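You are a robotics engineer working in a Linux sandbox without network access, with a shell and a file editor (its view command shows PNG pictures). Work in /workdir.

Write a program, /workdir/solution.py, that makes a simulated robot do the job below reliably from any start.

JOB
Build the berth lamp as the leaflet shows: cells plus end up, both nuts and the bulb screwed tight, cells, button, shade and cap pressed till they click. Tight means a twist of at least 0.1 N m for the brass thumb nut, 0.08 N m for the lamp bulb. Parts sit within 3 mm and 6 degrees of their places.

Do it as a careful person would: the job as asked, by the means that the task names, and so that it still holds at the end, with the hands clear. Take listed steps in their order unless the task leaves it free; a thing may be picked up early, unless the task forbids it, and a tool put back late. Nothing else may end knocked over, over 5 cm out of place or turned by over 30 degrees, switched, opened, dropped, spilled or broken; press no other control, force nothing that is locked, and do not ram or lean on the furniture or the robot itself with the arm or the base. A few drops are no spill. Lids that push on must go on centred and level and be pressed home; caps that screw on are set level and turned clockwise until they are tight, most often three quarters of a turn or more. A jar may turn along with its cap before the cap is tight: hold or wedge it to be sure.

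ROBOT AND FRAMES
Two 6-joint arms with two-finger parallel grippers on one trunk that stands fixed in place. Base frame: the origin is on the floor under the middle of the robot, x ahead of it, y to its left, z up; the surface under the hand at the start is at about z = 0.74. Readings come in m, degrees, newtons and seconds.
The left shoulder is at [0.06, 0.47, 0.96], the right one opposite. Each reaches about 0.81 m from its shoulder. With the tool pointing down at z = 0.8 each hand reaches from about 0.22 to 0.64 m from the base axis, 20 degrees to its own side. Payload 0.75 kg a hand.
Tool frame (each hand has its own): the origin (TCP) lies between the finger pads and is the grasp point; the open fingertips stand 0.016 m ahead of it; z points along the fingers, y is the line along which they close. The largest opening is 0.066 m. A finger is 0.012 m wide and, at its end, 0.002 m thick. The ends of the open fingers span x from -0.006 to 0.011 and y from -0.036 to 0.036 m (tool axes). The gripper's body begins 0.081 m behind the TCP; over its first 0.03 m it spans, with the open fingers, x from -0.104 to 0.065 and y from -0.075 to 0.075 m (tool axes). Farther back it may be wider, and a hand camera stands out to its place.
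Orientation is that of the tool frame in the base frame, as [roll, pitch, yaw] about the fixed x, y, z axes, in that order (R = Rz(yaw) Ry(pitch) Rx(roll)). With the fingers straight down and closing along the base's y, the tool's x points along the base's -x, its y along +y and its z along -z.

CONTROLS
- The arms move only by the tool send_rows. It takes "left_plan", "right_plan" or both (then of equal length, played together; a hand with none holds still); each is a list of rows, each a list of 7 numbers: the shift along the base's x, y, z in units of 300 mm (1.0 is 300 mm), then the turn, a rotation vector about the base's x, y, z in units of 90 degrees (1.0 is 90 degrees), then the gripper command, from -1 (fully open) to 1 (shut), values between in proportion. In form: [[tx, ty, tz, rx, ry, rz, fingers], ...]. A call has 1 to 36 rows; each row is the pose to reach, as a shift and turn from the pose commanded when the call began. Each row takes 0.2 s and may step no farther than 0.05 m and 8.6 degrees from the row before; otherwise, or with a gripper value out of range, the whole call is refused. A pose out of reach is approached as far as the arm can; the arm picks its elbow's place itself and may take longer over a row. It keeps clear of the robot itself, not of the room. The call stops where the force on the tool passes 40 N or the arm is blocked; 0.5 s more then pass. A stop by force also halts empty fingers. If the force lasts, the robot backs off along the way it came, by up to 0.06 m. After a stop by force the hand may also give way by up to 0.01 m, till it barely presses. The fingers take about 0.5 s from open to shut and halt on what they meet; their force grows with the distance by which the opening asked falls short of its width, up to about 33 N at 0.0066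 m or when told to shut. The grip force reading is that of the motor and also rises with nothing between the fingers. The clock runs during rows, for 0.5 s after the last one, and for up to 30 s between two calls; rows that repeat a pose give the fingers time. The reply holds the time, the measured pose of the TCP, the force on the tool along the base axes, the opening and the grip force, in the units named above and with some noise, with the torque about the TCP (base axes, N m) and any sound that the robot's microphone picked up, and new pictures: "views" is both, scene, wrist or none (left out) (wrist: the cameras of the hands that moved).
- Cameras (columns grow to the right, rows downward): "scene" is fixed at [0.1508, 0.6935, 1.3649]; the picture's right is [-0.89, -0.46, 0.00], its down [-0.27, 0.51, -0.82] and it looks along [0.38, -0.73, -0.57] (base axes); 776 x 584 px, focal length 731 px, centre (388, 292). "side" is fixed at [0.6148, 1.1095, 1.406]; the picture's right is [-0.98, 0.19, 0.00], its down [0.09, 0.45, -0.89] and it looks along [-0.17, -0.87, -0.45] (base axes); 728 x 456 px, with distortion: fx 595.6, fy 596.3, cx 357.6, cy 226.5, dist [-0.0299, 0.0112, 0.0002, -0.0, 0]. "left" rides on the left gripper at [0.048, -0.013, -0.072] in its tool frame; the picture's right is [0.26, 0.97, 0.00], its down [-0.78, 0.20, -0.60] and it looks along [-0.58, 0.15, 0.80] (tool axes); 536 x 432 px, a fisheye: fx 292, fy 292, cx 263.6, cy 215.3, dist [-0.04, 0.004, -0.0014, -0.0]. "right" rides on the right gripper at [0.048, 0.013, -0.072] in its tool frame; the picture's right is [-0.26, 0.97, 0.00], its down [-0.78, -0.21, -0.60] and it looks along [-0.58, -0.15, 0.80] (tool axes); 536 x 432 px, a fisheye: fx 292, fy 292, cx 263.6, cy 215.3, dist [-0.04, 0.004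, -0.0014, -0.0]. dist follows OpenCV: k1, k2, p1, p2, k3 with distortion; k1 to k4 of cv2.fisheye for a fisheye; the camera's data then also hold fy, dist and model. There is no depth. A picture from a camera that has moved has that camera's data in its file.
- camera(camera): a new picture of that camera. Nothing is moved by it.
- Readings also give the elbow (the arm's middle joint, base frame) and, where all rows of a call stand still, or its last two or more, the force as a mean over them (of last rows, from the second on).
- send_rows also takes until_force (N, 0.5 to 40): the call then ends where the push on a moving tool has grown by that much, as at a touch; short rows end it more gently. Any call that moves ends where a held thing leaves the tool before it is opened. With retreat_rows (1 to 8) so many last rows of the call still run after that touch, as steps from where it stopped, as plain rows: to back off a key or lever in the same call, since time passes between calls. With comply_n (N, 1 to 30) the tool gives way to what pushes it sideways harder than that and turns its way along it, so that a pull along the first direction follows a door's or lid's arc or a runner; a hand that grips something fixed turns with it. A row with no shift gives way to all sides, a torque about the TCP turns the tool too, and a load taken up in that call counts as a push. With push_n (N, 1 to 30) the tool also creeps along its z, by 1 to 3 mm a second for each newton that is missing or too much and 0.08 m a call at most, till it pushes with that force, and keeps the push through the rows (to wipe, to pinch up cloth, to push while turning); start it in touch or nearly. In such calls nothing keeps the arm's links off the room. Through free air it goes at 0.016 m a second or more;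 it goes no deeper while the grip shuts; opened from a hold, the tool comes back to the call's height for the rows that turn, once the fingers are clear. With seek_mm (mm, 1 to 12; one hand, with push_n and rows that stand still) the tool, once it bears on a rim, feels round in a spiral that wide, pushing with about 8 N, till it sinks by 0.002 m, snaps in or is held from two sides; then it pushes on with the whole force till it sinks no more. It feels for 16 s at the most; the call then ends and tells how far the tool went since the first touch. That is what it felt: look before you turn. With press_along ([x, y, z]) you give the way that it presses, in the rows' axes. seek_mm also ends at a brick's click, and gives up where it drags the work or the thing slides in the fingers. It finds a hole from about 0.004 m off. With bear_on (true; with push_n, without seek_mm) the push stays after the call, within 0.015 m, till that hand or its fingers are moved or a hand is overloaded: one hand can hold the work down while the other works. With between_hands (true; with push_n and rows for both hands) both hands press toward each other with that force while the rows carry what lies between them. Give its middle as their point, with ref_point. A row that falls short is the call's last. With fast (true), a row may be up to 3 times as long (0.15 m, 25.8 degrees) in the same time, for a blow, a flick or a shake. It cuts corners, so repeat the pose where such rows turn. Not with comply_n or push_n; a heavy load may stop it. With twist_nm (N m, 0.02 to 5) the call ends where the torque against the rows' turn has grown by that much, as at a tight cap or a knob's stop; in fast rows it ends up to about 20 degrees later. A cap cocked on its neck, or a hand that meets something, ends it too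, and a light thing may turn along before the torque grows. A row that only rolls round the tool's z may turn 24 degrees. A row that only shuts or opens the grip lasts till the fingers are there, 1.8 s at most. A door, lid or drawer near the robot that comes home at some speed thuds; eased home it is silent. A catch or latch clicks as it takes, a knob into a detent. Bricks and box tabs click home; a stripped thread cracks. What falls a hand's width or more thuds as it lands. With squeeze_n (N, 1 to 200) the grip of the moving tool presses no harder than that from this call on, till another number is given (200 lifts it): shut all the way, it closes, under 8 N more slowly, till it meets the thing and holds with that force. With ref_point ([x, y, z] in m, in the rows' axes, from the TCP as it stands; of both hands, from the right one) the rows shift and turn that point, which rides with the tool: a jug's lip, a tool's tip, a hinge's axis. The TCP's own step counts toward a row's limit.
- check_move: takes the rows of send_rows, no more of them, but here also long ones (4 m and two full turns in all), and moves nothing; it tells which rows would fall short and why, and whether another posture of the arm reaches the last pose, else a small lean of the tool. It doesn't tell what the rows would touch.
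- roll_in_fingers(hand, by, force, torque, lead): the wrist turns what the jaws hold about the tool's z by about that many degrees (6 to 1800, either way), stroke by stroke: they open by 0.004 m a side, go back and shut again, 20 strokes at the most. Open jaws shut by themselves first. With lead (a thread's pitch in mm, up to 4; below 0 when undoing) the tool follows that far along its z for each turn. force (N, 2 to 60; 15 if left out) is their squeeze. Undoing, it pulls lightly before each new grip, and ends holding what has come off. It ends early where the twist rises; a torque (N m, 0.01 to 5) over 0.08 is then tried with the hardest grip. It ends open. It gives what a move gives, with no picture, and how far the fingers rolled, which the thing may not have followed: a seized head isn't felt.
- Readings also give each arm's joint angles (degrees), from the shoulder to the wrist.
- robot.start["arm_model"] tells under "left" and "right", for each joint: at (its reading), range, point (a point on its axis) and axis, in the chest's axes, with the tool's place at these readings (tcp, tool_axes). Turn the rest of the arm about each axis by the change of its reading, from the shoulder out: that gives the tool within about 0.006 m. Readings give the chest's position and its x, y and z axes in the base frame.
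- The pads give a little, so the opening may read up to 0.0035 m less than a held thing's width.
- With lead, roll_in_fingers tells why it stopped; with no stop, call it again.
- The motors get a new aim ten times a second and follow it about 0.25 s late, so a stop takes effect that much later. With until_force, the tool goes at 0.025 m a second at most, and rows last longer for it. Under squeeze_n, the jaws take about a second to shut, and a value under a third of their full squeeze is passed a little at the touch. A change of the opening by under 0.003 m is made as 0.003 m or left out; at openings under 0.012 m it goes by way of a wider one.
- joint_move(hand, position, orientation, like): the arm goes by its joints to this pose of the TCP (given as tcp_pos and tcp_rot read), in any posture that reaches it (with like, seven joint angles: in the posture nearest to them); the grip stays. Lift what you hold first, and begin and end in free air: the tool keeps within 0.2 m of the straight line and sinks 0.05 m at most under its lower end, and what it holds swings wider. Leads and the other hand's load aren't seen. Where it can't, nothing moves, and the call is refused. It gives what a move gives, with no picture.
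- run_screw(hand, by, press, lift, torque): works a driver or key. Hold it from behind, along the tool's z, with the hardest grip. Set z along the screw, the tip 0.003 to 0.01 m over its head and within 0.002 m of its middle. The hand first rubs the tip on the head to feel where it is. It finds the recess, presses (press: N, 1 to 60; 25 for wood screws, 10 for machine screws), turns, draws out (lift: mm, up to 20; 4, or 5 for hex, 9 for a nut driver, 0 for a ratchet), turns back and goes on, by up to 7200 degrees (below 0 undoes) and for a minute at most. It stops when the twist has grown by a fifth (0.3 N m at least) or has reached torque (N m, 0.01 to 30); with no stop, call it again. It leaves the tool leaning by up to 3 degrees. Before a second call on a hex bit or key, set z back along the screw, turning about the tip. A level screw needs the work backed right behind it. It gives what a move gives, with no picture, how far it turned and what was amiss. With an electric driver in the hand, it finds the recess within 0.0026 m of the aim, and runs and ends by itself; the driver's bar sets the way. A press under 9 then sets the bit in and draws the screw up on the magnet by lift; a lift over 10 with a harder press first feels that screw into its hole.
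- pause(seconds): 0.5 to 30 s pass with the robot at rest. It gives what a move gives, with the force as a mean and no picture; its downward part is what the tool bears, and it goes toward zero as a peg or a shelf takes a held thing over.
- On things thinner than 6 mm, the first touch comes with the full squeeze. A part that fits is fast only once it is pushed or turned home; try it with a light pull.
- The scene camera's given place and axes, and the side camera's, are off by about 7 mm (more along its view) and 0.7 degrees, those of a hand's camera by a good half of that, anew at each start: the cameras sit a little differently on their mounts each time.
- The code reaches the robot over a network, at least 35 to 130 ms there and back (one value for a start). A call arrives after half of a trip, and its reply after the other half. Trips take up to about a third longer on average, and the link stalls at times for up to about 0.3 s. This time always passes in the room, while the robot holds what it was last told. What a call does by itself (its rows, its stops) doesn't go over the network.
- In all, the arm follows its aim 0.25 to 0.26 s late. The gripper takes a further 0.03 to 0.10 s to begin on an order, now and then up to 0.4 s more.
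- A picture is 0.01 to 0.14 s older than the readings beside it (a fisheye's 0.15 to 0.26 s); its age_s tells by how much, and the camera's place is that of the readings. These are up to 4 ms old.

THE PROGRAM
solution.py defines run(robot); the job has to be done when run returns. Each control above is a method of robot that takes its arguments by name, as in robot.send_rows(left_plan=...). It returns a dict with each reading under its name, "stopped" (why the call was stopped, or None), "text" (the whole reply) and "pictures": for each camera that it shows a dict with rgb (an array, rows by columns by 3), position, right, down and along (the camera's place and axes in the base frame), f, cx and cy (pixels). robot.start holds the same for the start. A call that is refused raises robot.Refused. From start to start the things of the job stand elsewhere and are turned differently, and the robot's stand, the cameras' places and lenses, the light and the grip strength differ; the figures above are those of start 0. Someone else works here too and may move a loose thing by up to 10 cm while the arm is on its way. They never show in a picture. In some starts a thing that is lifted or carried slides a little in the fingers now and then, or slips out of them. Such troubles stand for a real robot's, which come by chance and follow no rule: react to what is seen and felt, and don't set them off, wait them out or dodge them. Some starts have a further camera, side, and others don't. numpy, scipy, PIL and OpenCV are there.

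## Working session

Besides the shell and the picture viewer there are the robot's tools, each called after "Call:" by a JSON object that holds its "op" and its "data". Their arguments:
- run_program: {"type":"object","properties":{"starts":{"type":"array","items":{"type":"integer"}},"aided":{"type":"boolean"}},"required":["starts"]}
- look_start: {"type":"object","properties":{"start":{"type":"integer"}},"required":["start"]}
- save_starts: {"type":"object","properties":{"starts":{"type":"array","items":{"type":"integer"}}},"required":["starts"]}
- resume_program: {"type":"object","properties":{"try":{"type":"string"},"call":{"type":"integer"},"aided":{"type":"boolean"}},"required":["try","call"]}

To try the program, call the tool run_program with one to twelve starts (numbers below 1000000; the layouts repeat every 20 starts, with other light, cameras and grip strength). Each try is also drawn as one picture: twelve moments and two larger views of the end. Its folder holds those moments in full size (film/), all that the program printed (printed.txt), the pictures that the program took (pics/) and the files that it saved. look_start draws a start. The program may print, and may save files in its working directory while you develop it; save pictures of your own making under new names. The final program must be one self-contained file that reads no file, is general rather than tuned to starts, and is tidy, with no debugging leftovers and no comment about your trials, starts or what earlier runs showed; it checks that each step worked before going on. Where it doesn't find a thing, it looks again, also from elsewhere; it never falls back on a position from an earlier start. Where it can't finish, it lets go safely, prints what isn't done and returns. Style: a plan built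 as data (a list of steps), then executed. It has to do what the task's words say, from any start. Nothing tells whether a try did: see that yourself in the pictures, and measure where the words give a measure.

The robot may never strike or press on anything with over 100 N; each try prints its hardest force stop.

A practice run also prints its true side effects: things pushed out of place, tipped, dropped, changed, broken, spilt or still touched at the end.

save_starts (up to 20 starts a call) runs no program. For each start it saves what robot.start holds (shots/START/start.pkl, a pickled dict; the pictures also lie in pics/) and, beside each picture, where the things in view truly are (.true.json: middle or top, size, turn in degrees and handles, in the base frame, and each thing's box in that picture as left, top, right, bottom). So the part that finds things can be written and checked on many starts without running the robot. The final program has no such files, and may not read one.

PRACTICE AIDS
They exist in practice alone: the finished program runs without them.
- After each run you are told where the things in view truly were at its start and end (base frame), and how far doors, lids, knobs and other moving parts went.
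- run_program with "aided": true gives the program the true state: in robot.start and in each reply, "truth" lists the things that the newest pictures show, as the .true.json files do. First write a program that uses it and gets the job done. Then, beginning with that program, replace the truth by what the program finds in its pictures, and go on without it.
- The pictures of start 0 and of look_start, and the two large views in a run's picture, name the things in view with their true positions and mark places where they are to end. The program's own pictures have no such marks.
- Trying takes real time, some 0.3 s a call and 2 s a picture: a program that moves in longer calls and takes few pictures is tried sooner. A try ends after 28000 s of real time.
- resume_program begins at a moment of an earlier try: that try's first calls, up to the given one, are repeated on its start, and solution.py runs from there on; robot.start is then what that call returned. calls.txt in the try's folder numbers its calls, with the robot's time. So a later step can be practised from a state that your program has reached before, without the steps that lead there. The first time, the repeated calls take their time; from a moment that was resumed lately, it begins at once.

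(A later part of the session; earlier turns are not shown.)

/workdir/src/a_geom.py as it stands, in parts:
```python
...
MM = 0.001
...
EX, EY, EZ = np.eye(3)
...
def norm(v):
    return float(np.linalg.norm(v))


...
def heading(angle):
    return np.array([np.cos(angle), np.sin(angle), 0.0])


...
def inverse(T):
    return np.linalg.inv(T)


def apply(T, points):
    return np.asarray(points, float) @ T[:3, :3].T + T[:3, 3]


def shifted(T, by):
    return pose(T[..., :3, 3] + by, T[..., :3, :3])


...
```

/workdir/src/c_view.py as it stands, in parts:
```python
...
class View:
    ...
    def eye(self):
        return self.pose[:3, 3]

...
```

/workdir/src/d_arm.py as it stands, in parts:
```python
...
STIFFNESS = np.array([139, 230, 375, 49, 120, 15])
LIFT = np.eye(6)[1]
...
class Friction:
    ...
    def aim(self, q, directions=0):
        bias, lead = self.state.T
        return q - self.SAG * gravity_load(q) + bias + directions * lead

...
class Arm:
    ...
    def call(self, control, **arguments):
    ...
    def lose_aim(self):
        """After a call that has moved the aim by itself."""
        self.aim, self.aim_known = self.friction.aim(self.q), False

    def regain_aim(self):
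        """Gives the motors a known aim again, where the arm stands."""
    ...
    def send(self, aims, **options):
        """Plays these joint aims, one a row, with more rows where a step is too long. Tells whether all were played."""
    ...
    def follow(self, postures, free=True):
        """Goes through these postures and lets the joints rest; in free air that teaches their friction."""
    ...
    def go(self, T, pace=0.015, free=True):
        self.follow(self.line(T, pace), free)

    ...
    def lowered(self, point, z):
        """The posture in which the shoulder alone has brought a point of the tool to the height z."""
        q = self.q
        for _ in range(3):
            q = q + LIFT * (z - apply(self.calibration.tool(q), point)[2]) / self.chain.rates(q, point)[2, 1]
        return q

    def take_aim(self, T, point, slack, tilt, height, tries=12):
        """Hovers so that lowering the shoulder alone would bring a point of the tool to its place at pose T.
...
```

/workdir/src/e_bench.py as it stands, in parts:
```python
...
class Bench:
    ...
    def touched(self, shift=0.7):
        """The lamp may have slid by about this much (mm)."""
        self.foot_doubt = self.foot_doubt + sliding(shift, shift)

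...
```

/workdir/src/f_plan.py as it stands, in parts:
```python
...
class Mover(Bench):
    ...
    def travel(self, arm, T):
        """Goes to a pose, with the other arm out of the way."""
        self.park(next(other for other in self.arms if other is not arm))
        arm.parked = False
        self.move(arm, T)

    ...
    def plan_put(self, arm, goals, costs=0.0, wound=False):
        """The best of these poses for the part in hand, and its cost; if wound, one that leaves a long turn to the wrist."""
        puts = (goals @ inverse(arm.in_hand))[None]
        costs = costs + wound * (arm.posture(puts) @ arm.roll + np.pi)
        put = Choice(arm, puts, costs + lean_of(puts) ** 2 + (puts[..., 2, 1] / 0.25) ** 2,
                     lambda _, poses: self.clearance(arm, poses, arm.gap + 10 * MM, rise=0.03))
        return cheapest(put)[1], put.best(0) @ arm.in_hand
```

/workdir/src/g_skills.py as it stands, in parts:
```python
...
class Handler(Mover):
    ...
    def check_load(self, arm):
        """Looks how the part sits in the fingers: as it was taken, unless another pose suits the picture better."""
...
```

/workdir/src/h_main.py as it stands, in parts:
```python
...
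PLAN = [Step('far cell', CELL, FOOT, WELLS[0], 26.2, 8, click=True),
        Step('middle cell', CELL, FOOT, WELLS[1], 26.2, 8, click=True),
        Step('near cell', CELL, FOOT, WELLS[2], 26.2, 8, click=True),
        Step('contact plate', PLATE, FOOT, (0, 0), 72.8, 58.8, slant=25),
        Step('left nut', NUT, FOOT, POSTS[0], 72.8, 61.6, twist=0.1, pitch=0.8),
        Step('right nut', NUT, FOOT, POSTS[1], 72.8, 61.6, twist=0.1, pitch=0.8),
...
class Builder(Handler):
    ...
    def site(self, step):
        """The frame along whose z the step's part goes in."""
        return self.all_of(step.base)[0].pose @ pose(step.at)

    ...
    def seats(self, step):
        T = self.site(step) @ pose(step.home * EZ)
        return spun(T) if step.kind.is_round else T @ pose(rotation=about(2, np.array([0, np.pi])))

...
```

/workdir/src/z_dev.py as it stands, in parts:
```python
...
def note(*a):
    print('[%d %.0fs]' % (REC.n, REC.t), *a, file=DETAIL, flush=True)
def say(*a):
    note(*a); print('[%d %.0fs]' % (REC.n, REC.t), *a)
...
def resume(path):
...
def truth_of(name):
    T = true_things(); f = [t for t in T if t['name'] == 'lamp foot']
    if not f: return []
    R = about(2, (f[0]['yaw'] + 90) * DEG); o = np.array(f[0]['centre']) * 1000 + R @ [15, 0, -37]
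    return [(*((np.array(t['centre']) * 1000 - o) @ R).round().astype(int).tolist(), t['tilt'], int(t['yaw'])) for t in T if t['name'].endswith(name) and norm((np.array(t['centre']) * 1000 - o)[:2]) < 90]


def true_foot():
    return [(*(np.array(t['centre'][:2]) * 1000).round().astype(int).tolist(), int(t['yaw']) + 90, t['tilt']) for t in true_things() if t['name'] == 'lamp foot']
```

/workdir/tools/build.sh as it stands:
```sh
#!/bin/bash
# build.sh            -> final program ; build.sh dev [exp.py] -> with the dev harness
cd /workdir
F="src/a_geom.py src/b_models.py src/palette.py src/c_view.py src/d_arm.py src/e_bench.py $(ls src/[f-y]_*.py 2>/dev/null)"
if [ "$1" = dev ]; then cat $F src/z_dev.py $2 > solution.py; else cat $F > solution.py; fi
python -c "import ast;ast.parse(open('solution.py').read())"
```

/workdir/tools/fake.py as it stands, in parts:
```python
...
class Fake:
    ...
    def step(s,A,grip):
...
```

Call:
{"op": "run_program", "data": {"starts": [2,3,4,5,6,7], "aided": true}}

```text
start 2: the program ran to its end; ended at 1809 s after 1145 calls; force stops 0; side effects: none; picture: runs/019_start2/film.png
truly, at the start (base frame, m): contact plate middle [0.593, 0.19, 0.76], turned -78.0 degrees; green cell middle [0.48, 0.397, 0.747], turned -57.0 degrees; green cell middle [0.41, 0.185, 0.747], turned 3.0 degrees; green cell middle [0.396, 0.139, 0.747], turned -52.0 degrees; brass thumb nut middle [0.474, 0.296, 0.761], turned -70.0 degrees; brass thumb nut middle [0.571, 0.314, 0.761], turned -29.0 degrees; lamp bulb middle [0.545, -0.315, 0.752], turned -8.0 degrees; dimmer button middle [0.39, -0.205, 0.748], turned -180.0 degrees; lamp shade middle [0.598, -0.12, 0.815], turned -90.0 degrees; shade cap middle [0.434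, -0.113, 0.762], turned 62.0 degrees; lamp foot middle [0.533, 0.03, 0.789], turned -90.0 degrees; lamp parts board middle [0.553, 0.03, 0.753], turned -90.0 degrees
truly, at the end (base frame, m): contact plate middle [0.314, 0.024, 0.808], turned -94.0 degrees; green cell middle [0.288, 0.026, 0.773], turned 161.0 degrees; green cell middle [0.314, 0.024, 0.773], turned 113.0 degrees; green cell middle [0.339, 0.022, 0.773], turned 89.0 degrees; brass thumb nut middle [0.316, 0.064, 0.814], turned 173.0 degrees; brass thumb nut middle [0.311, -0.016, 0.814], turned 92.0 degrees; lamp bulb middle [0.314, 0.024, 0.831], turned 101.0 degrees; dimmer button middle [0.237, 0.029, 0.766], turned 107.0 degrees; lamp shade middle [0.598, -0.12, 0.815], turned -90.0 degrees; shade cap middle [0.434, -0.113, 0.762], turned 62.0 degrees
[114 208s] far cell seen True 6.7 [(26, 0, 33, 1, 94)] [(300, 17, 1, 0)]
[186 325s] middle cell seen True 7.6 [(0, 0, 33, 1, 117), (26, -1, 33, 0, 94)] [(300, 18, 1, 0)]
[273 466s] near cell seen True 7.6 [(0, 0, 33, 0, 117), (26, -1, 33, 0, 94)] [(300, 18, 1, 0)]
[304 508s] contact plate seen True 59.2 [(0, -1, 68, 0, -89)] [(300, 18, 1, 0)]
[544 870s]    twist 0.175 idle 0.040 +- 0.029
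[549 874s] left nut seen True 61.7 [(0, 41, 74, 0, 175)] [(298, 24, -2, 0)]
[861 1337s]    twist 0.163 idle 0.037 +- 0.024
[866 1341s] right nut seen True 61.9 [(0, 41, 74, 0, 176), (-1, -40, 74, 0, 94)] [(299, 23, -2, 0)]
[1004 1567s]    twist 0.374 idle 0.043 +- 0.027
[1008 1571s] bulb seen True 4.8 [(0, -1, 91, 0, 102)] [(298, 25, -3, 0)]
[1143 1801s] button seen True 17.8 [(-77, 0, 26, 0, 107)] [(299, 25, -4, 0)]

start 3: the program ran to its end; ended at 1387 s after 786 calls; force stops 0; side effects: none; picture: runs/019_start3/film.png
truly, at the start (base frame, m): contact plate middle [0.593, 0.14, 0.76], turned -78.0 degrees; green cell middle [0.489, 0.31, 0.747], turned 8.0 degrees; green cell middle [0.473, 0.14, 0.78], turned -90.0 degrees; green cell middle [0.4, 0.017, 0.747], turned -93.0 degrees; brass thumb nut middle [0.439, 0.267, 0.761], turned -37.0 degrees; brass thumb nut middle [0.617, 0.255, 0.761], turned 55.0 degrees; lamp bulb middle [0.574, -0.299, 0.764], turned -58.0 degrees; dimmer button middle [0.52, -0.374, 0.748], turned 57.0 degrees; lamp shade middle [0.635, -0.186, 0.815], turned 179.0 degrees; shade cap middle [0.465, -0.332, 0.759], turned 96.0 degrees; lamp foot middle [0.533, -0.02, 0.789], turned -90.0 degrees; lamp parts board middle [0.553, -0.02, 0.753], turned -90.0 degrees
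truly, at the end (base frame, m): contact plate middle [0.342, 0.008, 0.808], turned -84.0 degrees; green cell middle [0.315, 0.005, 0.773], turned 128.0 degrees; green cell middle [0.367, 0.01, 0.773], turned -8.0 degrees; green cell middle [0.341, 0.007, 0.773], turned -71.0 degrees; brass thumb nut middle [0.337, 0.047, 0.814], turned 170.0 degrees; brass thumb nut middle [0.345, -0.033, 0.816], turned -24.0 degrees; lamp bulb middle [0.573, -0.3, 0.765], turned -130.0 degrees; dimmer button middle [0.52, -0.374, 0.748], turned 57.0 degrees; lamp shade middle [0.635, -0.186, 0.815], turned 179.0 degrees; shade cap middle [0.464, -0.332, 0.759], turned 97.0 degrees; red tape gun middle [0.457, 0.719, 0.769], turned 10.0 degrees; blue shorts middle [0.674, -0.551, 0.773], its own corners (two of the hem, then the upper outer ends) [[0.72, -0.561, 0.741], [0.711, -0.431, 0.741], [0.606, -0.433, 0.746], [0.581, -0.581, 0.742]], the middle of its top edge [0.654, -0.475, 0.741], 18% lying open
[138 266s] far cell seen True 5.7 [(26, 0, 33, 1, -15)] [(319, 9, -1, 0)]
[185 342s] middle cell seen True 7.3 [(26, 0, 33, 0, -15), (0, -1, 33, 0, -77)] [(319, 9, -1, 0)]
[265 476s] near cell seen True 7.4 [(26, 0, 33, 0, -15), (0, -1, 33, 0, -77)] [(319, 9, -1, 0)]
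[320 556s] contact plate seen True 58.8 [(0, 0, 68, 0, -91)] [(319, 9, -1, 0)]
[567 957s]    twist 0.129 idle 0.036 +- 0.032
[572 962s] left nut seen True 63.1 [(-1, 40, 74, 0, 167)] [(323, 15, 2, 0)]
[743 1255s] FAILED the fingers missed the right nut
[786 1386s] FAILED no thumb nut was found

start 4: the program ran to its end; ended at 1324 s after 807 calls; force stops 0; side effects: lamp nut1 is still touched; picture: runs/019_start4/film.png
truly, at the start (base frame, m): contact plate middle [0.593, 0.19, 0.76], turned -78.0 degrees; green cell middle [0.462, 0.257, 0.759], turned 63.0 degrees; green cell middle [0.5, 0.18, 0.759], turned 5.0 degrees; green cell middle [0.511, 0.125, 0.759], turned 61.0 degrees; brass thumb nut middle [0.525, 0.346, 0.752], turned 84.0 degrees; brass thumb nut middle [0.589, 0.377, 0.749], turned -96.0 degrees; lamp bulb middle [0.404, -0.206, 0.752], turned 72.0 degrees; dimmer button middle [0.433, -0.288, 0.748], turned 130.0 degrees; lamp shade middle [0.599, -0.161, 0.815], turned 165.0 degrees; shade cap middle [0.396, -0.091, 0.75], turned -9.0 degrees; lamp foot middle [0.533, 0.03, 0.789], turned -90.0 degrees; lamp parts board middle [0.553, 0.03, 0.753], turned -90.0 degrees; red t-shirt middle [0.676, 0.487, 0.784], its own corners (two of the hem, then the upper outer ends) [[0.77, 0.496, 0.743], [0.666, 0.468, 0.742], [0.757, 0.616, 0.752], [0.745, 0.428, 0.741]], the middle of its top edge [0.566, 0.52, 0.745], 12% lying open
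truly, at the end (base frame, m): contact plate middle [0.335, 0.009, 0.808], turned -92.0 degrees; green cell middle [0.309, 0.01, 0.773], turned -148.0 degrees; green cell middle [0.335, 0.01, 0.773], turned 147.0 degrees; green cell middle [0.361, 0.009, 0.773], turned 68.0 degrees; brass thumb nut middle [0.336, 0.05, 0.814], turned -122.0 degrees; brass thumb nut middle [0.336, -0.032, 0.829], turned -94.0 degrees; lamp bulb middle [0.404, -0.206, 0.752], turned 72.0 degrees; dimmer button middle [0.433, -0.288, 0.748], turned 130.0 degrees; lamp shade middle [0.597, -0.159, 0.815], turned 166.0 degrees; shade cap middle [0.396, -0.091, 0.75], turned -9.0 degrees; lamp foot middle [0.32, 0.01, 0.777], turned -92.0 degrees; lamp parts board middle [0.549, 0.032, 0.753], turned -89.0 degrees
[135 262s] far cell seen True 7.5 [(26, 0, 33, 1, 70)] [(321, 3, 0, 0)]
[212 399s] middle cell seen True 7.6 [(0, 1, 33, 0, 149), (26, 0, 33, 0, 70)] [(321, 3, 0, 0)]
[224 421s] FAILED the fingers missed the cell
[287 535s] near cell seen True 7.2 [(0, 0, 33, 0, 149), (26, 0, 33, 0, 70)] [(321, 4, 0, 0)]
[316 579s] contact plate seen True 59.4 [(1, 0, 68, 0, -90)] [(321, 4, 0, 0)]
[530 926s]    twist 0.161 idle 0.047 +- 0.030
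[534 929s] left nut seen True 61.8 [(0, 41, 74, 0, -122)] [(320, 10, -2, 0)]
[807 1324s] FAILED the right nut did not go in

start 5: the program ran to its end; ended at 1329 s after 789 calls; force stops 0; side effects: none; picture: runs/019_start5/film.png
truly, at the start (base frame, m): contact plate middle [0.593, 0.19, 0.76], turned -78.0 degrees; green cell middle [0.503, 0.271, 0.759], turned -66.0 degrees; green cell middle [0.473, 0.19, 0.78], turned -90.0 degrees; green cell middle [0.382, 0.077, 0.747], turned -105.0 degrees; brass thumb nut middle [0.456, 0.345, 0.752], turned 110.0 degrees; brass thumb nut middle [0.66, 0.328, 0.761], turned -45.0 degrees; lamp bulb middle [0.618, -0.347, 0.753], turned -55.0 degrees; dimmer button middle [0.391, -0.08, 0.748], turned -28.0 degrees; lamp shade middle [0.58, -0.149, 0.815], turned -104.0 degrees; shade cap middle [0.457, -0.24, 0.762], turned -34.0 degrees; lamp foot middle [0.533, 0.03, 0.789], turned -90.0 degrees; lamp parts board middle [0.553, 0.03, 0.753], turned -90.0 degrees
truly, at the end (base frame, m): contact plate middle [0.318, -0.021, 0.808], turned -80.0 degrees; green cell middle [0.292, -0.026, 0.773], turned 130.0 degrees; green cell middle [0.318, -0.021, 0.773], turned 10.0 degrees; green cell middle [0.343, -0.016, 0.773], turned -110.0 degrees; brass thumb nut middle [0.31, 0.018, 0.814], turned -102.0 degrees; brass thumb nut middle [0.325, -0.06, 0.814], turned -17.0 degrees; lamp bulb middle [0.618, -0.347, 0.753], turned -55.0 degrees; dimmer button middle [0.391, -0.08, 0.748], turned -28.0 degrees; lamp shade middle [0.58, -0.149, 0.815], turned -104.0 degrees; shade cap middle [0.457, -0.24, 0.762], turned -34.0 degrees; blue shorts middle [0.674, -0.501, 0.773], its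 own corners (two of the hem, then the upper outer ends) [[0.72, -0.511, 0.741], [0.711, -0.381, 0.741], [0.606, -0.383, 0.746], [0.581, -0.531, 0.742]], the middle of its top edge [0.654, -0.425, 0.741], 18% lying open
[127 239s] far cell seen True 7.9 [(26, 0, 33, 0, -121)] [(301, 7, 0, 0)]
[172 304s] middle cell seen True 7.1 [(0, 0, 33, 0, -1), (26, 0, 33, 0, -121)] [(301, 7, 0, 0)]
[231 404s] near cell seen True 7.9 [(0, 0, 33, 0, -1), (26, 0, 33, 0, -121)] [(301, 7, 0, 0)]
[268 455s] contact plate seen True 59.1 [(0, -1, 68, 0, -90)] [(301, 7, 0, 0)]
[466 762s]    twist 0.116 idle 0.052 +- 0.030
[470 765s] left nut seen True 61.8 [(1, 40, 74, 0, -114)] [(297, 16, -2, 0)]
[746 1196s] FAILED the left arm was stopped on its way
[789 1329s] FAILED no thumb nut was found

start 6: the program ran to its end; ended at 771 s after 447 calls; force stops 0; side effects: lamp nut0 is still touched; picture: runs/019_start6/film.png
truly, at the start (base frame, m): contact plate middle [0.593, 0.09, 0.76], turned -78.0 degrees; green cell middle [0.494, 0.273, 0.747], turned -16.0 degrees; green cell middle [0.392, 0.08, 0.747], turned 101.0 degrees; green cell middle [0.405, -0.032, 0.747], turned 45.0 degrees; brass thumb nut middle [0.449, 0.219, 0.761], turned 23.0 degrees; brass thumb nut middle [0.629, 0.194, 0.761], turned -43.0 degrees; lamp bulb middle [0.512, -0.287, 0.764], turned -27.0 degrees; dimmer button middle [0.54, -0.333, 0.76], turned -33.0 degrees; lamp shade middle [0.598, -0.22, 0.815], turned -90.0 degrees; shade cap middle [0.525, -0.386, 0.758], turned 0.0 degrees; lamp foot middle [0.533, -0.07, 0.789], turned -90.0 degrees; lamp parts board middle [0.553, -0.07, 0.753], turned -90.0 degrees
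truly, at the end (base frame, m): contact plate middle [0.324, 0.005, 0.808], turned -91.0 degrees; green cell middle [0.297, 0.006, 0.773], turned -13.0 degrees; green cell middle [0.35, 0.005, 0.774], turned -50.0 degrees; green cell middle [0.324, 0.006, 0.773], turned -81.0 degrees; brass thumb nut middle [0.326, 0.044, 0.828], turned -58.0 degrees; brass thumb nut middle [0.63, 0.193, 0.761], turned -23.0 degrees; lamp bulb middle [0.513, -0.288, 0.765], turned -53.0 degrees; dimmer button middle [0.54, -0.333, 0.76], turned -33.0 degrees; lamp shade middle [0.598, -0.22, 0.815], turned -90.0 degrees; shade cap middle [0.525, -0.386, 0.758], turned 0.0 degrees; lamp foot middle [0.309, 0.006, 0.777], turned -91.0 degrees; lamp parts board middle [0.553, -0.07, 0.753], turned -90.0 degrees
[60 141s] FAILED the cell slipped out of the fingers
[136 268s] far cell seen True 5.6 [(25, 1, 34, 2, -50)] [(309, 6, -1, 0)]
[200 387s] middle cell seen True 8.2 [(26, 1, 34, 1, -50), (1, 0, 33, 1, -81)] [(308, 6, -1, 0)]
[279 533s] near cell seen True 7.8 [(26, 1, 34, 0, -50), (1, 0, 33, 0, -81)] [(308, 6, -1, 0)]
[315 588s] contact plate seen True 58.8 [(0, -1, 68, 0, -91)] [(309, 6, -1, 0)]
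[447 771s] FAILED the left nut did not go in

start 7: the program ran to its end; ended at 1253 s after 844 calls; force stops 0; side effects: lamp nut1 is still touched; picture: runs/019_start7/film.png
truly, at the start (base frame, m): contact plate middle [0.593, 0.19, 0.76], turned -78.0 degrees; green cell middle [0.499, 0.356, 0.747], turned -34.0 degrees; green cell middle [0.473, 0.19, 0.78], turned -90.0 degrees; green cell middle [0.473, 0.154, 0.78], turned -90.0 degrees; brass thumb nut middle [0.44, 0.298, 0.761], turned 23.0 degrees; brass thumb nut middle [0.621, 0.311, 0.761], turned -55.0 degrees; lamp bulb middle [0.451, -0.117, 0.764], turned -72.0 degrees; dimmer button middle [0.413, -0.227, 0.748], turned 52.0 degrees; lamp shade middle [0.617, -0.142, 0.815], turned 18.0 degrees; shade cap middle [0.491, -0.311, 0.75], turned 147.0 degrees; lamp foot middle [0.533, 0.03, 0.789], turned -90.0 degrees; lamp parts board middle [0.553, 0.03, 0.753], turned -90.0 degrees
truly, at the end (base frame, m): contact plate middle [0.346, 0.011, 0.808], turned -94.0 degrees; green cell middle [0.319, 0.014, 0.773], turned -63.0 degrees; green cell middle [0.345, 0.012, 0.774], turned -110.0 degrees; green cell middle [0.371, 0.01, 0.773], turned -64.0 degrees; brass thumb nut middle [0.348, 0.052, 0.814], turned 168.0 degrees; brass thumb nut middle [0.343, -0.029, 0.831], turned -4.0 degrees; lamp bulb middle [0.451, -0.117, 0.764], turned 19.0 degrees; dimmer button middle [0.413, -0.227, 0.748], turned 52.0 degrees; lamp shade middle [0.617, -0.142, 0.815], turned 18.0 degrees; shade cap middle [0.491, -0.311, 0.75], turned 147.0 degrees; lamp foot middle [0.33, 0.013, 0.777], turned -94.0 degrees; lamp parts board middle [0.553, 0.03, 0.753], turned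 -90.0 degrees; blue shorts middle [0.675, -0.5, 0.773], its own corners (two of the hem, then the upper outer ends) [[0.72, -0.511, 0.741], [0.711, -0.381, 0.741], [0.607, -0.382, 0.746], [0.581, -0.531, 0.742]], the middle of its top edge [0.654, -0.425, 0.741], 18% lying open
[96 169s] far cell seen True 7.8 [(26, -1, 33, 0, -59)] [(328, 8, 1, 0)]
[154 252s] middle cell seen True 8.6 [(0, 0, 34, 0, -105), (26, -1, 33, 0, -59)] [(328, 8, 1, 0)]
[305 484s] near cell seen True 7.9 [(0, 0, 34, 0, -105), (26, -1, 33, 0, -59)] [(328, 8, 1, 0)]
[335 525s] contact plate seen True 58.9 [(1, -1, 68, 0, -89)] [(328, 8, 1, 0)]
[627 961s]    twist 0.153 idle 0.028 +- 0.032
[632 965s] left nut seen True 60.5 [(0, 40, 74, 0, 168)] [(330, 13, -4, 0)]
[844 1253s] FAILED the right nut did not go in
```

```bash
cd /workdir; for s in 2 3 4 5 6 7; do echo "== $s"; grep -h "sunk.*nut\|sunk bulb\|   plate\|taken.*nut" runs/019_start$s/detail.txt | cut -c1-150; done
```

```text
== 2
[304 508s]    plate [-0.02 -0.11 59.17] -0.31177882668742934
[338 566s] CHECKPOINT taken left nut
[371 611s]    sunk left nut [-0.18  0.69 66.03] in tool axes [-0.26  0.71] [(0, 40, 79, 0, -174)]
[549 874s]    plate [ 0.05 -0.13 59.14] -0.4289387113282022
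[585 940s] CHECKPOINT taken right nut
[618 987s]    sunk right nut [ 2.5  -1.97 73.16] in tool axes [ 1.15 -3.78] [(0, 41, 74, 0, 175), (2, -41, 85, 0, 122)]
[648 1025s]    sunk right nut [ 0.88 -2.22 73.39] in tool axes [ 2.15 -2.25] [(0, 41, 74, 0, 175), (1, -42, 85, 0, 123)]
[680 1066s]    sunk right nut [-0.18  0.16 66.9 ] in tool axes [0.41 0.24] [(0, 41, 74, 0, 175), (0, -39, 79, 0, 123)]
[866 1341s]    plate [ 0.14 -0.22 59.2 ] -0.0996962943938222
[928 1456s]    sunk bulb [-0.32  0.08 10.54] in tool axes [-0.13 -0.12] [(1, 0, 98, 0, -76)]
== 3
[320 556s]    plate [ 0.04  0.03 58.77] -0.8461572922694758
[354 620s] CHECKPOINT taken left nut
[387 668s]    sunk left nut [-0.26 -0.76 66.78] in tool axes [ 1.71 -0.52] [(-1, 39, 79, 0, 173)]
[572 962s]    plate [ 0.13  0.07 58.95] -0.6924968699462258
[627 1065s] CHECKPOINT taken right nut
[647 1096s]    sunk right nut [-0.9  -0.11 66.03] in tool axes [0.89 1.04] [(-1, 40, 74, 0, 167), (0, -41, 79, 0, 135)]
== 4
[316 579s]    plate [ 0.09  0.02 59.4 ] -0.19583086291319748
[329 602s] CHECKPOINT taken left nut
[345 629s]    sunk left nut [-0.66  0.17 66.34] in tool axes [0.26 1.3 ] [(0, 40, 79, 0, -114)]
[534 929s]    plate [ 0.06 -0.11 59.39] -0.28316345422706496
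[590 1028s] CHECKPOINT taken right nut
[622 1078s]    sunk right nut [ 1.87 -0.61 73.06] in tool axes [ 0.6  -2.48] [(0, 41, 74, 0, -122), (3, -41, 85, 1, -96)]
[641 1103s]    sunk right nut [ 1.41 -0.95 73.06] in tool axes [ 0.88 -2.16] [(0, 41, 74, 0, -122), (2, -40, 85, 1, -96)]
[649 1111s]    sunk right nut [ 1.04 -2.15 73.03] in tool axes [ 2.12 -1.89] [(0, 41, 74, 0, -122), (1, -42, 85, 1, -96)]
[673 1144s]    sunk right nut [ 0.53 -0.63 72.82] in tool axes [ 0.85 -1.1 ] [(0, 41, 74, 0, -122), (1, -40, 85, 0, -96)]
[703 1185s]    sunk right nut [ 0.5  -1.33 73.13] in tool axes [ 1.97 -1.52] [(0, 41, 74, 0, -122), (1, -41, 85, 0, -95)]
[714 1198s]    sunk right nut [ 1.69 -0.37 73.18] in tool axes [ 0.92 -2.23] [(0, 41, 74, 0, -122), (2, -40, 85, 0, -95)]
[738 1231s]    sunk right nut [ 0.53 -1.41 73.61] in tool axes [ 2.06 -1.42] [(0, 41, 74, 0, -122), (1, -41, 86, 0, -95)]
[756 1254s]    sunk right nut [ 0.93 -1.42 73.8 ] in tool axes [ 2.05 -1.86] [(0, 41, 74, 0, -122), (1, -41, 86, 0, -94)]
[783 1291s]    sunk right nut [ 2.36 -1.21 75.34] in tool axes [ 1.38 -3.39] [(0, 41, 74, 0, -122), (3, -42, 87, 0, -94)]
[806 1322s]    sunk right nut [-0.07 -1.64 72.89] in tool axes [ 2.28 -0.67] [(0, 41, 74, 0, -122), (1, -42, 85, 0, -94)]
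== 5
[268 455s]    plate [-0.09 -0.15 59.11] -0.456888382691813
[281 477s] CHECKPOINT taken left nut
[292 495s]    sunk left nut [-0.12  0.27 67.3 ] in tool axes [0.69 0.  ] [(0, 40, 79, 0, -103)]
[470 765s]    plate [-0.1  -0.28 59.13] -0.276716696010862
[508 836s] CHECKPOINT taken right nut
[540 883s]    sunk right nut [ 1.45 -1.69 73.12] in tool axes [ 1.8  -2.65] [(1, 40, 74, 0, -114), (1, -41, 85, 1, -32)]
[556 903s]    sunk right nut [-0.02  0.1  66.81] in tool axes [0.75 0.1 ] [(0, 40, 74, 0, -114), (-1, -41, 79, 0, -32)]
== 6
[315 588s]    plate [-0.01 -0.06 58.75] 179.94521148036415
[349 651s] CHECKPOINT taken left nut
[361 668s]    sunk left nut [ 0.37 -0.43 72.31] in tool axes [ 1.06 -0.87] [(0, 38, 85, 1, -57)]
[373 684s]    sunk left nut [ 1.24 -1.17 72.17] in tool axes [ 1.43 -2.02] [(1, 37, 85, 1, -57)]
[381 692s]    sunk left nut [ 0.25 -0.4  71.94] in tool axes [ 0.83 -0.56] [(0, 38, 85, 1, -57)]
[389 702s]    sunk left nut [ 0.4  -0.61 71.78] in tool axes [ 1.24 -0.92] [(0, 38, 85, 1, -57)]
[397 710s]    sunk left nut [-0.3  -0.77 71.91] in tool axes [ 1.47 -0.32] [(0, 38, 85, 1, -57)]
[405 720s]    sunk left nut [ 0.86  0.44 71.86] in tool axes [-0.15 -1.13] [(1, 38, 85, 1, -57)]
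[412 727s]    sunk left nut [ 0.89 -0.59 71.96] in tool axes [ 1.09 -1.37] [(1, 38, 85, 1, -57)]
[426 745s]    sunk left nut [ 1.75 -0.16 71.86] in tool axes [ 0.42 -2.2 ] [(1, 38, 85, 1, -57)]
[434 754s]    sunk left nut [-0.36  0.04 72.05] in tool axes [0.9  0.43] [(0, 38, 85, 3, -58)]
[446 769s]    sunk left nut [ 1.09 -1.5  72.72] in tool axes [ 5.32 -2.5 ] [(1, 37, 85, 0, -58)]
== 7
[335 525s]    plate [ 0.04 -0.13 58.92] -0.3275222067436424
[370 587s] CHECKPOINT taken left nut
[380 601s]    sunk left nut [-0.4   0.39 71.28] in tool axes [0.61 0.4 ] [(1, 39, 84, 1, -179)]
[390 612s]    sunk left nut [-0.12  0.56 71.42] in tool axes [0.4  0.33] [(1, 39, 85, 1, -179)]
[413 642s]    sunk left nut [ 0.83  0.37 72.16] in tool axes [ 0.01 -0.72] [(2, 39, 85, 1, -179)]
[445 684s]    sunk left nut [-0.79  1.21 65.67] in tool axes [-0.37  1.13] [(0, 40, 79, 0, -179)]
[632 965s]    plate [ 0.21 -0.26 58.98] -0.3337934520306535
[677 1040s] CHECKPOINT taken right nut
[709 1087s]    sunk right nut [ 1.18 -1.51 74.53] in tool axes [ 2.09 -2.51] [(0, 40, 74, 0, 168), (2, -43, 88, 1, -5)]
[720 1100s]    sunk right nut [ 1.69 -1.19 72.39] in tool axes [ 1.97 -2.97] [(0, 40, 74, 0, 168), (2, -42, 85, 0, -4)]
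[729 1110s]    sunk right nut [ 2.44 -1.99 72.66] in tool axes [ 2.55 -3.8 ] [(0, 40, 74, 0, 168), (2, -43, 85, 0, -5)]
[739 1121s]    sunk right nut [ 1.47 -1.06 72.72] in tool axes [ 1.97 -2.73] [(0, 40, 74, 0, 168), (2, -42, 86, 0, -5)]
[765 1155s]    sunk right nut [ 1.19 -2.32 72.39] in tool axes [ 3.46 -2.7 ] [(0, 40, 74, 0, 168), (2, -43, 85, 0, -4)]
[786 1182s]    sunk right nut [ 1.28 -0.89 72.3 ] in tool axes [ 1.94 -2.1 ] [(0, 40, 74, 0, 168), (2, -42, 85, 0, -4)]
[816 1221s]    sunk right nut [ 0.87 -1.57 72.29] in tool axes [ 2.86 -1.96] [(0, 40, 74, 0, 168), (1, -43, 85, 0, -4)]
[824 1230s]    sunk right nut [ 0.45 -0.58 72.88] in tool axes [ 1.88 -1.14] [(0, 40, 74, 0, 168), (1, -42, 86, 0, -4)]
[830 1236s]    sunk right nut [ 0.5  -0.89 73.62] in tool axes [ 2.3  -1.41] [(0, 40, 74, 0, 168), (1, -42, 87, 0, -4)]
[843 1252s]    sunk right nut [ 0.78 -1.29 72.74] in tool axes [ 2.69 -1.85] [(0, 40, 74, 0, 168), (1, -42, 86, 0, -4)]
```

```bash
cd /workdir; awk '/taken right nut/{f=1} f' runs/019_start4/detail.txt | cut -c1-175 | head -64
```

```text
[590 1028s] CHECKPOINT taken right nut
[592 1036s]    look left share 0.74 board 107/143 lamp 221/301 corr [ 0.68  0.14  0.51  0.11 -0.1  -0.18] foot [331.15  17.08 740.95] -1.5
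[592 1036s]    load share 0.90 [97.] moved [ 0.02  0.03 -0.03  0.   -0.   -0.  ] from taken [ 0.02  0.03 -0.03  0.   -0.   -0.  ]
[594 1038s]    look left share 0.75 board 110/145 lamp 222/300 corr [ 0.08  0.09  0.09  0.03 -0.01 -0.04] foot [331.2   17.19 740.92] -1.5
[594 1038s]    load share 0.89 [99.] moved [ 0.04  0.03 -0.01 -0.06  0.04 -0.  ] from taken [ 0.06  0.06 -0.04 -0.06  0.04 -0.01]
[606 1056s]    aim False tries 12 [ 2.27 -0.63 -0.   -0.26 -0.08 -0.09]
[607 1056s]    look left share 0.76 board 113/147 lamp 229/301 corr [ 0.05  0.06 -0.05  0.02 -0.01 -0.03] foot [331.16  17.25 740.94] -1.6
[607 1056s]    load share 0.90 [99.] moved [-0.01 -0.03 -0.    0.06 -0.06  0.  ] from taken [ 0.05  0.02 -0.05 -0.   -0.02 -0.  ]
[619 1074s]    aim False tries 12 [ 0.94 -0.8  -0.   -0.55  0.39  0.12]
[620 1076s]    sinking [ 1.47 -0.71 73.4 ]
[622 1078s]    look left share 0.75 board 115/145 lamp 223/307 corr [-0.    0.09  0.09  0.01  0.01 -0.01] foot [331.34  17.19 740.88] -1.5
[622 1078s]    load share 0.86 [96.] moved [ 0.    0.01  0.01  0.02  0.03 -0.  ] from taken [ 0.05  0.03 -0.03  0.01  0.01 -0.  ]
[622 1078s]    sunk right nut [ 1.87 -0.61 73.06] in tool axes [ 0.6  -2.48] [(0, 41, 74, 0, -122), (3, -41, 85, 1, -96)]
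[624 1080s]    look left share 0.77 board 112/146 lamp 228/296 corr [ 0.12 -0.07 -0.04  0.01 -0.01 -0.02] foot [331.27  17.38 740.9 ] -1.5
[624 1080s]    load share 0.91 [100.] moved [-0.03 -0.02  0.    0.05 -0.06  0.  ] from taken [ 0.02  0.01 -0.03  0.06 -0.05 -0.  ]
[636 1097s]    aim False tries 12 [ 0.78 -0.38 -0.   -0.07  0.72  0.14]
[637 1097s]    look left share 0.76 board 114/144 lamp 226/301 corr [-0.06  0.06 -0.05  0.01  0.01 -0.02] foot [331.32  17.36 740.91] -1.6
[637 1097s]    load share 0.94 [103.] moved [-0.01  0.02 -0.01 -0.1  -0.04 -0.  ] from taken [ 0.01  0.03 -0.03 -0.04 -0.09 -0.  ]
[638 1099s]    aim True tries 1 [ 0.15  0.02 -0.   -0.01  0.85  0.15]
[639 1101s]    sinking [ 0.74 -0.75 73.61]
[641 1103s]    look left share 0.77 board 112/143 lamp 236/308 corr [ 0.03  0.04  0.05 -0.    0.    0.  ] foot [331.27  17.44 740.89] -1.6
[641 1103s]    load share 0.86 [96.] moved [ 0.07 -0.03 -0.02  0.13  0.14 -0.  ] from taken [ 0.07  0.   -0.05  0.09  0.05 -0.  ]
[641 1103s]    sunk right nut [ 1.41 -0.95 73.06] in tool axes [ 0.88 -2.16] [(0, 41, 74, 0, -122), (2, -40, 85, 1, -96)]
[643 1105s]    look left share 0.76 board 109/146 lamp 228/295 corr [ 0.17  0.05  0.05  0.01 -0.02 -0.02] foot [331.16  17.49 740.89] -1.6
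[643 1105s]    load share 0.92 [102.] moved [ 0.03  0.05 -0.   -0.13  0.04 -0.  ] from taken [ 0.1   0.05 -0.05 -0.04  0.09 -0.01]
[645 1108s]    aim True tries 2 [ 0.14 -0.3  -0.    0.09  0.4  -0.02]
[646 1108s]    look left share 0.79 board 113/144 lamp 237/299 corr [ 0.02  0.05  0.02  0.01 -0.01 -0.01] foot [331.2   17.49 740.89] -1.7
[646 1108s]    load share 0.90 [100.] moved [-0.09 -0.04  0.03  0.09 -0.12  0.  ] from taken [ 0.01  0.01 -0.02  0.05 -0.03 -0.  ]
[646 1108s]    aim True tries 0 [ 0.17 -0.18 -0.    0.17  0.28 -0.01]
[647 1110s]    sinking [ 0.03 -1.13 73.75]
[649 1111s]    look left share 0.75 board 107/144 lamp 229/305 corr [ 0.09 -0.05  0.11 -0.01 -0.02 -0.01] foot [331.13  17.71 740.88] -1.9
[649 1111s]    load share 0.90 [100.] moved [ 0.01  0.02 -0.06  0.   -0.06 -0.  ] from taken [ 0.02  0.02 -0.08  0.05 -0.09 -0.  ]
[649 1111s]    sunk right nut [ 1.04 -2.15 73.03] in tool axes [ 2.12 -1.89] [(0, 41, 74, 0, -122), (1, -42, 85, 1, -96)]
[651 1113s]    look left share 0.77 board 109/142 lamp 243/315 corr [-0.07  0.13  0.03  0.    0.   -0.02] foot [331.22  17.58 740.87] -1.7
[651 1113s]    load share 0.92 [99.] moved [-0.    0.02  0.02 -0.09 -0.   -0.  ] from taken [ 0.02  0.04 -0.07 -0.04 -0.09 -0.  ]
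[663 1131s]    aim False tries 12 [ 0.95 -0.81 -0.   -0.2   0.25 -0.3 ]
[664 1131s]    look left share 0.76 board 110/148 lamp 230/301 corr [ 0.09  0.06  0.05  0.01 -0.01 -0.03] foot [331.19  17.56 740.87] -1.7
[664 1131s]    load share 0.92 [100.] moved [ 0.    0.    0.01 -0.02  0.01 -0.  ] from taken [ 0.02  0.04 -0.06 -0.06 -0.08 -0.  ]
[670 1140s]    aim True tries 6 [-0.15  0.22 -0.   -0.35  0.36 -0.06]
[671 1142s]    sinking [ 0.28  0.56 72.94]
[673 1144s]    look left share 0.79 board 120/145 lamp 236/307 corr [-0.03  0.03  0.03  0.01  0.01 -0.  ] foot [331.29  17.72 740.83] -1.9
[673 1144s]    load share 0.94 [104.] moved [-0.   -0.01 -0.04  0.03 -0.18  0.  ] from taken [ 0.02  0.03 -0.09 -0.03 -0.26 -0.  ]
[673 1144s]    sunk right nut [ 0.53 -0.63 72.82] in tool axes [ 0.85 -1.1 ] [(0, 41, 74, 0, -122), (1, -40, 85, 0, -96)]
[675 1146s]    look left share 0.76 board 111/146 lamp 233/307 corr [ 0.08  0.04  0.01 -0.   -0.   -0.02] foot [331.23  17.7  740.84] -1.7
[675 1146s]    load share 0.89 [96.] moved [-0.01 -0.01  0.01 -0.04 -0.    0.  ] from taken [ 0.02  0.02 -0.09 -0.07 -0.26 -0.  ]
[687 1163s]    aim False tries 12 [ 0.59 -0.61 -0.    0.09  0.97  0.06]
[688 1163s]    look left share 0.77 board 109/142 lamp 232/302 corr [ 0.08  0.07  0.02  0.01 -0.01 -0.01] foot [331.18  17.69 740.84] -1.7
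[688 1163s]    load share 0.92 [102.] moved [-0.05  0.01  0.02 -0.03 -0.1   0.  ] from taken [-0.04  0.03 -0.07 -0.1  -0.36 -0.  ]
[700 1181s]    aim False tries 12 [ 0.52 -0.43 -0.    0.36  1.61  0.27]
[701 1183s]    sinking [ 0.58 -0.81 72.88]
[703 1185s]    look left share 0.75 board 104/143 lamp 234/306 corr [ 0.09  0.02  0.08 -0.01 -0.02  0.  ] foot [331.11  17.7  740.84] -1.7
[703 1185s]    load share 0.94 [104.] moved [ 0.02 -0.02 -0.01  0.12  0.06  0.  ] from taken [-0.01  0.01 -0.08  0.02 -0.3  -0.  ]
[703 1185s]    sunk right nut [ 0.5  -1.33 73.13] in tool axes [ 1.97 -1.52] [(0, 41, 74, 0, -122), (1, -41, 85, 0, -95)]
[705 1187s]    look left share 0.79 board 108/141 lamp 248/307 corr [-0.05  0.07 -0.03  0.02  0.   -0.02] foot [331.21  17.64 740.85] -1.6
[705 1187s]    load share 0.89 [96.] moved [ 0.01  0.    0.   -0.02  0.   -0.  ] from taken [-0.01  0.01 -0.08 -0.   -0.3  -0.  ]
[710 1194s]    aim True tries 5 [ 0.06 -0.21 -0.   -0.12  0.32  0.12]
[711 1194s]    look left share 0.74 board 110/141 lamp 216/299 corr [-0.04  0.05  0.03  0.01 -0.   -0.01] foot [331.28  17.62 740.84] -1.6
[711 1194s]    load share 0.88 [98.] moved [-0.05  0.03  0.01 -0.02 -0.07 -0.  ] from taken [-0.05  0.04 -0.07 -0.02 -0.37 -0.  ]
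[711 1194s]    aim True tries 0 [-0.13 -0.1  -0.   -0.05  0.32  0.08]
[712 1196s]    sinking [ 1.53 -0.13 73.15]
[714 1198s]    look left share 0.76 board 107/144 lamp 233/305 corr [ 0.06 -0.07 -0.   -0.01 -0.01 -0.02] foot [331.16  17.86 740.86] -1.5
[714 1198s]    load share 0.92 [102.] moved [ 0.02 -0.    0.01  0.02  0.07 -0.  ] from taken [-0.04  0.03 -0.06 -0.   -0.3  -0.  ]
[714 1198s]    sunk right nut [ 1.69 -0.37 73.18] in tool axes [ 0.92 -2.23] [(0, 41, 74, 0, -122), (2, -40, 85, 0, -95)]
[716 1200s]    look left share 0.79 board 109/142 lamp 249/312 corr [ 0.13  0.01  0.01  0.   -0.01 -0.02] foot [331.11  17.83 740.87] -1.5
```

```bash
cd /workdir; awk '/taken left nut/{f=1} f' runs/019_start6/detail.txt | cut -c1-175 | head -34; grep "take \|stage " runs/019_start?/detail.txt | grep nut | cut -c1-140
```

```text
[349 651s] CHECKPOINT taken left nut
[351 656s]    look left share 0.79 board 24/32 lamp 273/345 corr [-0.06  0.06 -0.05 -0.05 -0.14  0.03] foot [330.33   4.52 740.37] -0.5
[351 656s]    load share 0.87 [95.] moved [-0.17 -0.01 -0.06  0.19 -0.44 -0.  ] from taken [ 0.57  0.12  0.09 -0.09 -0.48 -0.02]
[353 658s]    look left share 0.85 board 21/28 lamp 271/314 corr [ 0.01  0.09 -0.01 -0.03 -0.06  0.01] foot [330.13   4.46 740.36] -0.5
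[353 658s]    load share 0.82 [88.] moved [-0.05 -0.02  0.   -0.   -0.05  0.  ] from taken [ 0.52  0.1   0.09 -0.09 -0.53 -0.01]
[357 665s]    aim True tries 4 [-0.29  0.08 -0.    0.39 -0.17  0.14]
[358 665s]    look left share 0.84 board 21/28 lamp 263/310 corr [-0.03 -0.01  0.06 -0.02 -0.04  0.  ] foot [330.05   4.51 740.33] -0.5
[358 665s]    load share 0.85 [94.] moved [ 0.05  0.02 -0.02 -0.01  0.08 -0.  ] from taken [ 0.56  0.12  0.07 -0.1  -0.45 -0.02]
[358 665s]    aim True tries 0 [-0.34  0.02 -0.    0.28 -0.22  0.15]
[359 666s]    sinking [ 0.49  0.94 73.55]
[361 668s]    look left share 0.81 board 15/28 lamp 255/306 corr [-0.06  0.02 -0.06 -0.02 -0.02 -0.  ] foot [330.34   4.52 740.35] -0.5
[361 668s]    load share 0.87 [95.] moved [-0.03 -0.    0.    0.01  0.    0.  ] from taken [ 0.53  0.12  0.07 -0.09 -0.45 -0.02]
[361 668s]    sunk left nut [ 0.37 -0.43 72.31] in tool axes [ 1.06 -0.87] [(0, 38, 85, 1, -57)]
[363 670s]    look left share 0.82 board 14/29 lamp 270/318 corr [-0.03  0.04 -0.02 -0.02 -0.02 -0.01] foot [330.36   4.5  740.35] -0.4
[363 670s]    load share 0.86 [91.] moved [ 0.01 -0.    0.   -0.03  0.02  0.  ] from taken [ 0.55  0.12  0.07 -0.12 -0.43 -0.02]
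[368 678s]    aim True tries 5 [ 0.27 -0.11 -0.    0.03 -0.16 -0.13]
[369 678s]    look left share 0.84 board 16/28 lamp 269/313 corr [ 0.01  0.01 -0.   -0.01 -0.02  0.  ] foot [330.29   4.51 740.35] -0.4
[369 678s]    load share 0.87 [95.] moved [-0.    0.01  0.    0.02 -0.   -0.  ] from taken [ 0.55  0.13  0.08 -0.1  -0.44 -0.02]
[369 678s]    aim True tries 0 [ 0.32 -0.09 -0.   -0.   -0.22 -0.12]
[370 680s]    sinking [ 0.82 -0.39 73.69]
[371 682s]    sinking [ 1.11 -0.59 72.15]
[373 684s]    look left share 0.77 board 14/28 lamp 247/310 corr [-0.03 -0.01 -0.05 -0.02 -0.01  0.  ] foot [330.35   4.69 740.36] -0.5
[373 684s]    load share 0.85 [93.] moved [ 0.   -0.01 -0.01 -0.01  0.02  0.  ] from taken [ 0.55  0.12  0.07 -0.11 -0.41 -0.02]
[373 684s]    sunk left nut [ 1.24 -1.17 72.17] in tool axes [ 1.43 -2.02] [(1, 37, 85, 1, -57)]
[375 686s]    look left share 0.80 board 17/28 lamp 258/314 corr [ 0.11  0.07 -0.   -0.01 -0.01  0.  ] foot [330.16   4.61 740.36] -0.5
[375 686s]    load share 0.85 [91.] moved [-0.04 -0.02  0.01  0.02 -0.01  0.  ] from taken [ 0.51  0.1   0.08 -0.09 -0.43 -0.01]
[377 689s]    aim True tries 2 [ 0.33  0.11 -0.    0.08  0.18  0.12]
[378 689s]    look left share 0.82 board 17/28 lamp 262/312 corr [-0.16 -0.02 -0.05 -0.01  0.   -0.01] foot [330.39   4.66 740.37] -0.4
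[378 689s]    load share 0.85 [93.] moved [ 0.03  0.03 -0.01 -0.04  0.01 -0.  ] from taken [ 0.54  0.13  0.07 -0.14 -0.41 -0.02]
[378 689s]    aim True tries 0 [-0.1   0.01 -0.    0.06  0.22  0.09]
[379 691s]    sinking [-0.29  0.07 72.02]
[381 692s]    look left share 0.81 board 17/28 lamp 252/305 corr [-0.    0.   -0.02 -0.01 -0.01 -0.  ] foot [330.13   4.68 740.37] -0.5
[381 692s]    load share 0.86 [94.] moved [-0.03 -0.01 -0.04 -0.03 -0.18  0.  ] from taken [ 0.51  0.12  0.03 -0.17 -0.59 -0.01]
[381 692s]    sunk left nut [ 0.25 -0.4  71.94] in tool axes [ 0.83 -0.56] [(0, 38, 85, 1, -57)]
runs/019_start2/detail.txt:[307 514s] stage thumb nut [486.22 294.68 760.83] tilt 90 left cost 3.3 lean 40
runs/019_start2/detail.txt:[328 550s] take left nut left cost 0.1 lean 0
runs/019_start2/detail.txt:[552 880s] stage thumb nut [583.37 312.82 760.85] tilt 90 left cost 3.0 lean 50
runs/019_start2/detail.txt:[575 926s] take right nut left cost 0.1 lean 0
runs/019_start3/detail.txt:[323 562s] stage thumb nut [443.62 271.76 760.73] tilt 90 left cost 2.8 lean 45
runs/019_start3/detail.txt:[344 605s] take left nut left cost 0.1 lean 0
runs/019_start3/detail.txt:[575 968s] stage thumb nut [621.97 261.21 760.94] tilt 90 left cost 10.4 lean 15
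runs/019_start3/detail.txt:[596 1008s] stage thumb nut [360.88 221.18 748.79] tilt 90 left cost 2.7 lean 35
runs/019_start3/detail.txt:[617 1048s] take right nut left cost 0.2 lean 0
runs/019_start4/detail.txt:[319 586s] take left nut left cost 0.0 lean 0
runs/019_start4/detail.txt:[537 936s] stage thumb nut [582.65 383.11 748.79] tilt 90 left cost 10.1 lean 5
runs/019_start4/detail.txt:[559 973s] stage thumb nut [367.8  220.77 748.94] tilt 90 left cost 2.7 lean 40
runs/019_start4/detail.txt:[580 1012s] take right nut left cost 0.2 lean 0
runs/019_start5/detail.txt:[271 460s] take left nut left cost 0.0 lean 0
runs/019_start5/detail.txt:[474 776s] stage thumb nut [676.25 335.19 760.95] tilt 90 left cost 3.4 lean 45
runs/019_start5/detail.txt:[498 821s] take right nut left cost 0.1 lean 0
runs/019_start6/detail.txt:[318 594s] stage thumb nut [455.8  219.7  761.01] tilt 89 left cost 2.8 lean 39
runs/019_start6/detail.txt:[339 635s] take left nut left cost 0.0 lean 0
runs/019_start7/detail.txt:[338 530s] stage thumb nut [439.17 293.47 760.84] tilt 90 left cost 3.1 lean 45
runs/019_start7/detail.txt:[360 571s] take left nut left cost 0.1 lean 0
runs/019_start7/detail.txt:[635 971s] stage thumb nut [619.42 300.78 760.71] tilt 90 left cost 3.8 lean 45
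runs/019_start7/detail.txt:[667 1026s] take right nut left cost 0.3 lean 0
```

```bash
cd /workdir; cat > exp/e14.py <<'EOF'

def wrist_spiral(arm, point, push, radius, pace, check):
    rates = arm.chain.rates(arm.q, point)
    base = arm.friction.aim(arm.q, LIFT) - LIFT * rates[2, 1] * push / STIFFNESS[1]
    turns = radius / (0.6 * MM)
    angles = np.sqrt(np.linspace(0, 1, int(np.pi * radius * turns / pace) + 1)) * turns * 2 * np.pi
    way = np.array([np.cos(angles), np.sin(angles)]) * angles / angles[-1] * radius
    dq = np.linalg.solve(rates[:2, 3:5], way).T
    dq = dq + np.sign(np.gradient(dq, axis=0)) * (arm.friction.state[3:5, 1] + 0.3 * push * np.linalg.norm(rates[:2, 3:5], axis=0) / STIFFNESS[3:5])
    aims = base + dq @ np.eye(6)[3:5]
    for first in range(0, len(aims), 12):
        arm.send(list(aims[first:first + 12]))
        if check(): return first
    return -1

def trials(b, step, methods):
    arm = next(a for a in b.arms if a.held); part = arm.held
    seat = inverse(b.site(step)) @ b.plan_put(arm, b.seats(step), wound=bool(step.twist))[1]
    tool_at = lambda z: b.site(step) @ shifted(seat, (z - step.home) * EZ) @ inverse(arm.in_hand)
    b.travel(arm, tool_at(step.mouth + 0.015))
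    where = lambda: apply(inverse(b.site(step)), part.place) / MM
    rng = np.random.default_rng(0)
    for k, method in enumerate(methods):
        b.check_load(arm)
        off = heading(rng.uniform(0, 6.28)) * 1.3 * MM
        arm.go(shifted(tool_at(step.mouth + 4 * MM), off), 0.004)
        point = arm.in_hand[:3, 3]
        arm.take_aim(shifted(tool_at(step.mouth), off), point, 0.8, 1.0, 4 * MM, 4)
        arm.follow([arm.lowered(point, b.site(step)[2, 3] + step.mouth - 2 * MM)], free=False)
        start, f0, t0 = where(), true_foot(), REC.t
        def check():
            note('      at', where()); return where()[2] < step.mouth / MM - 2.5
        if method[0] == 'seek':
            r = arm.call('send_rows', **{arm.side + '_plan': [[0] * 6 + [1.0]] * 2}, push_n=method[1], seek_mm=method[2], views='none')
            arm.lose_aim(); res = (r['stopped'], r['text'][-260:]); note(r['text'])
            res = r['stopped']
            end = where(); arm.regain_aim()
        else:
            res = wrist_spiral(arm, point, method[1], method[2] * MM, method[3] * MM, check); end = where()
        b.touched(1); b.check_load(arm)
        say(method, 'from', start, 'to', end, res, '%.0fs' % (REC.t - t0), truth_of('nut')[-1:], true_foot())
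        arm.go(tool_at(step.mouth + 5 * MM), 0.003, free=False)

def experiment(robot):
    b = resume('/workdir/runs/019_start4/state_590.pkl')
    trials(b, PLAN[5], [('own', 3, 2.5, 0.6), ('seek', 5, 3), ('own', 5, 2.5, 0.6)] * 6)
EOF
tools/build.sh dev exp/e14.py
```

```text
(no output)
```

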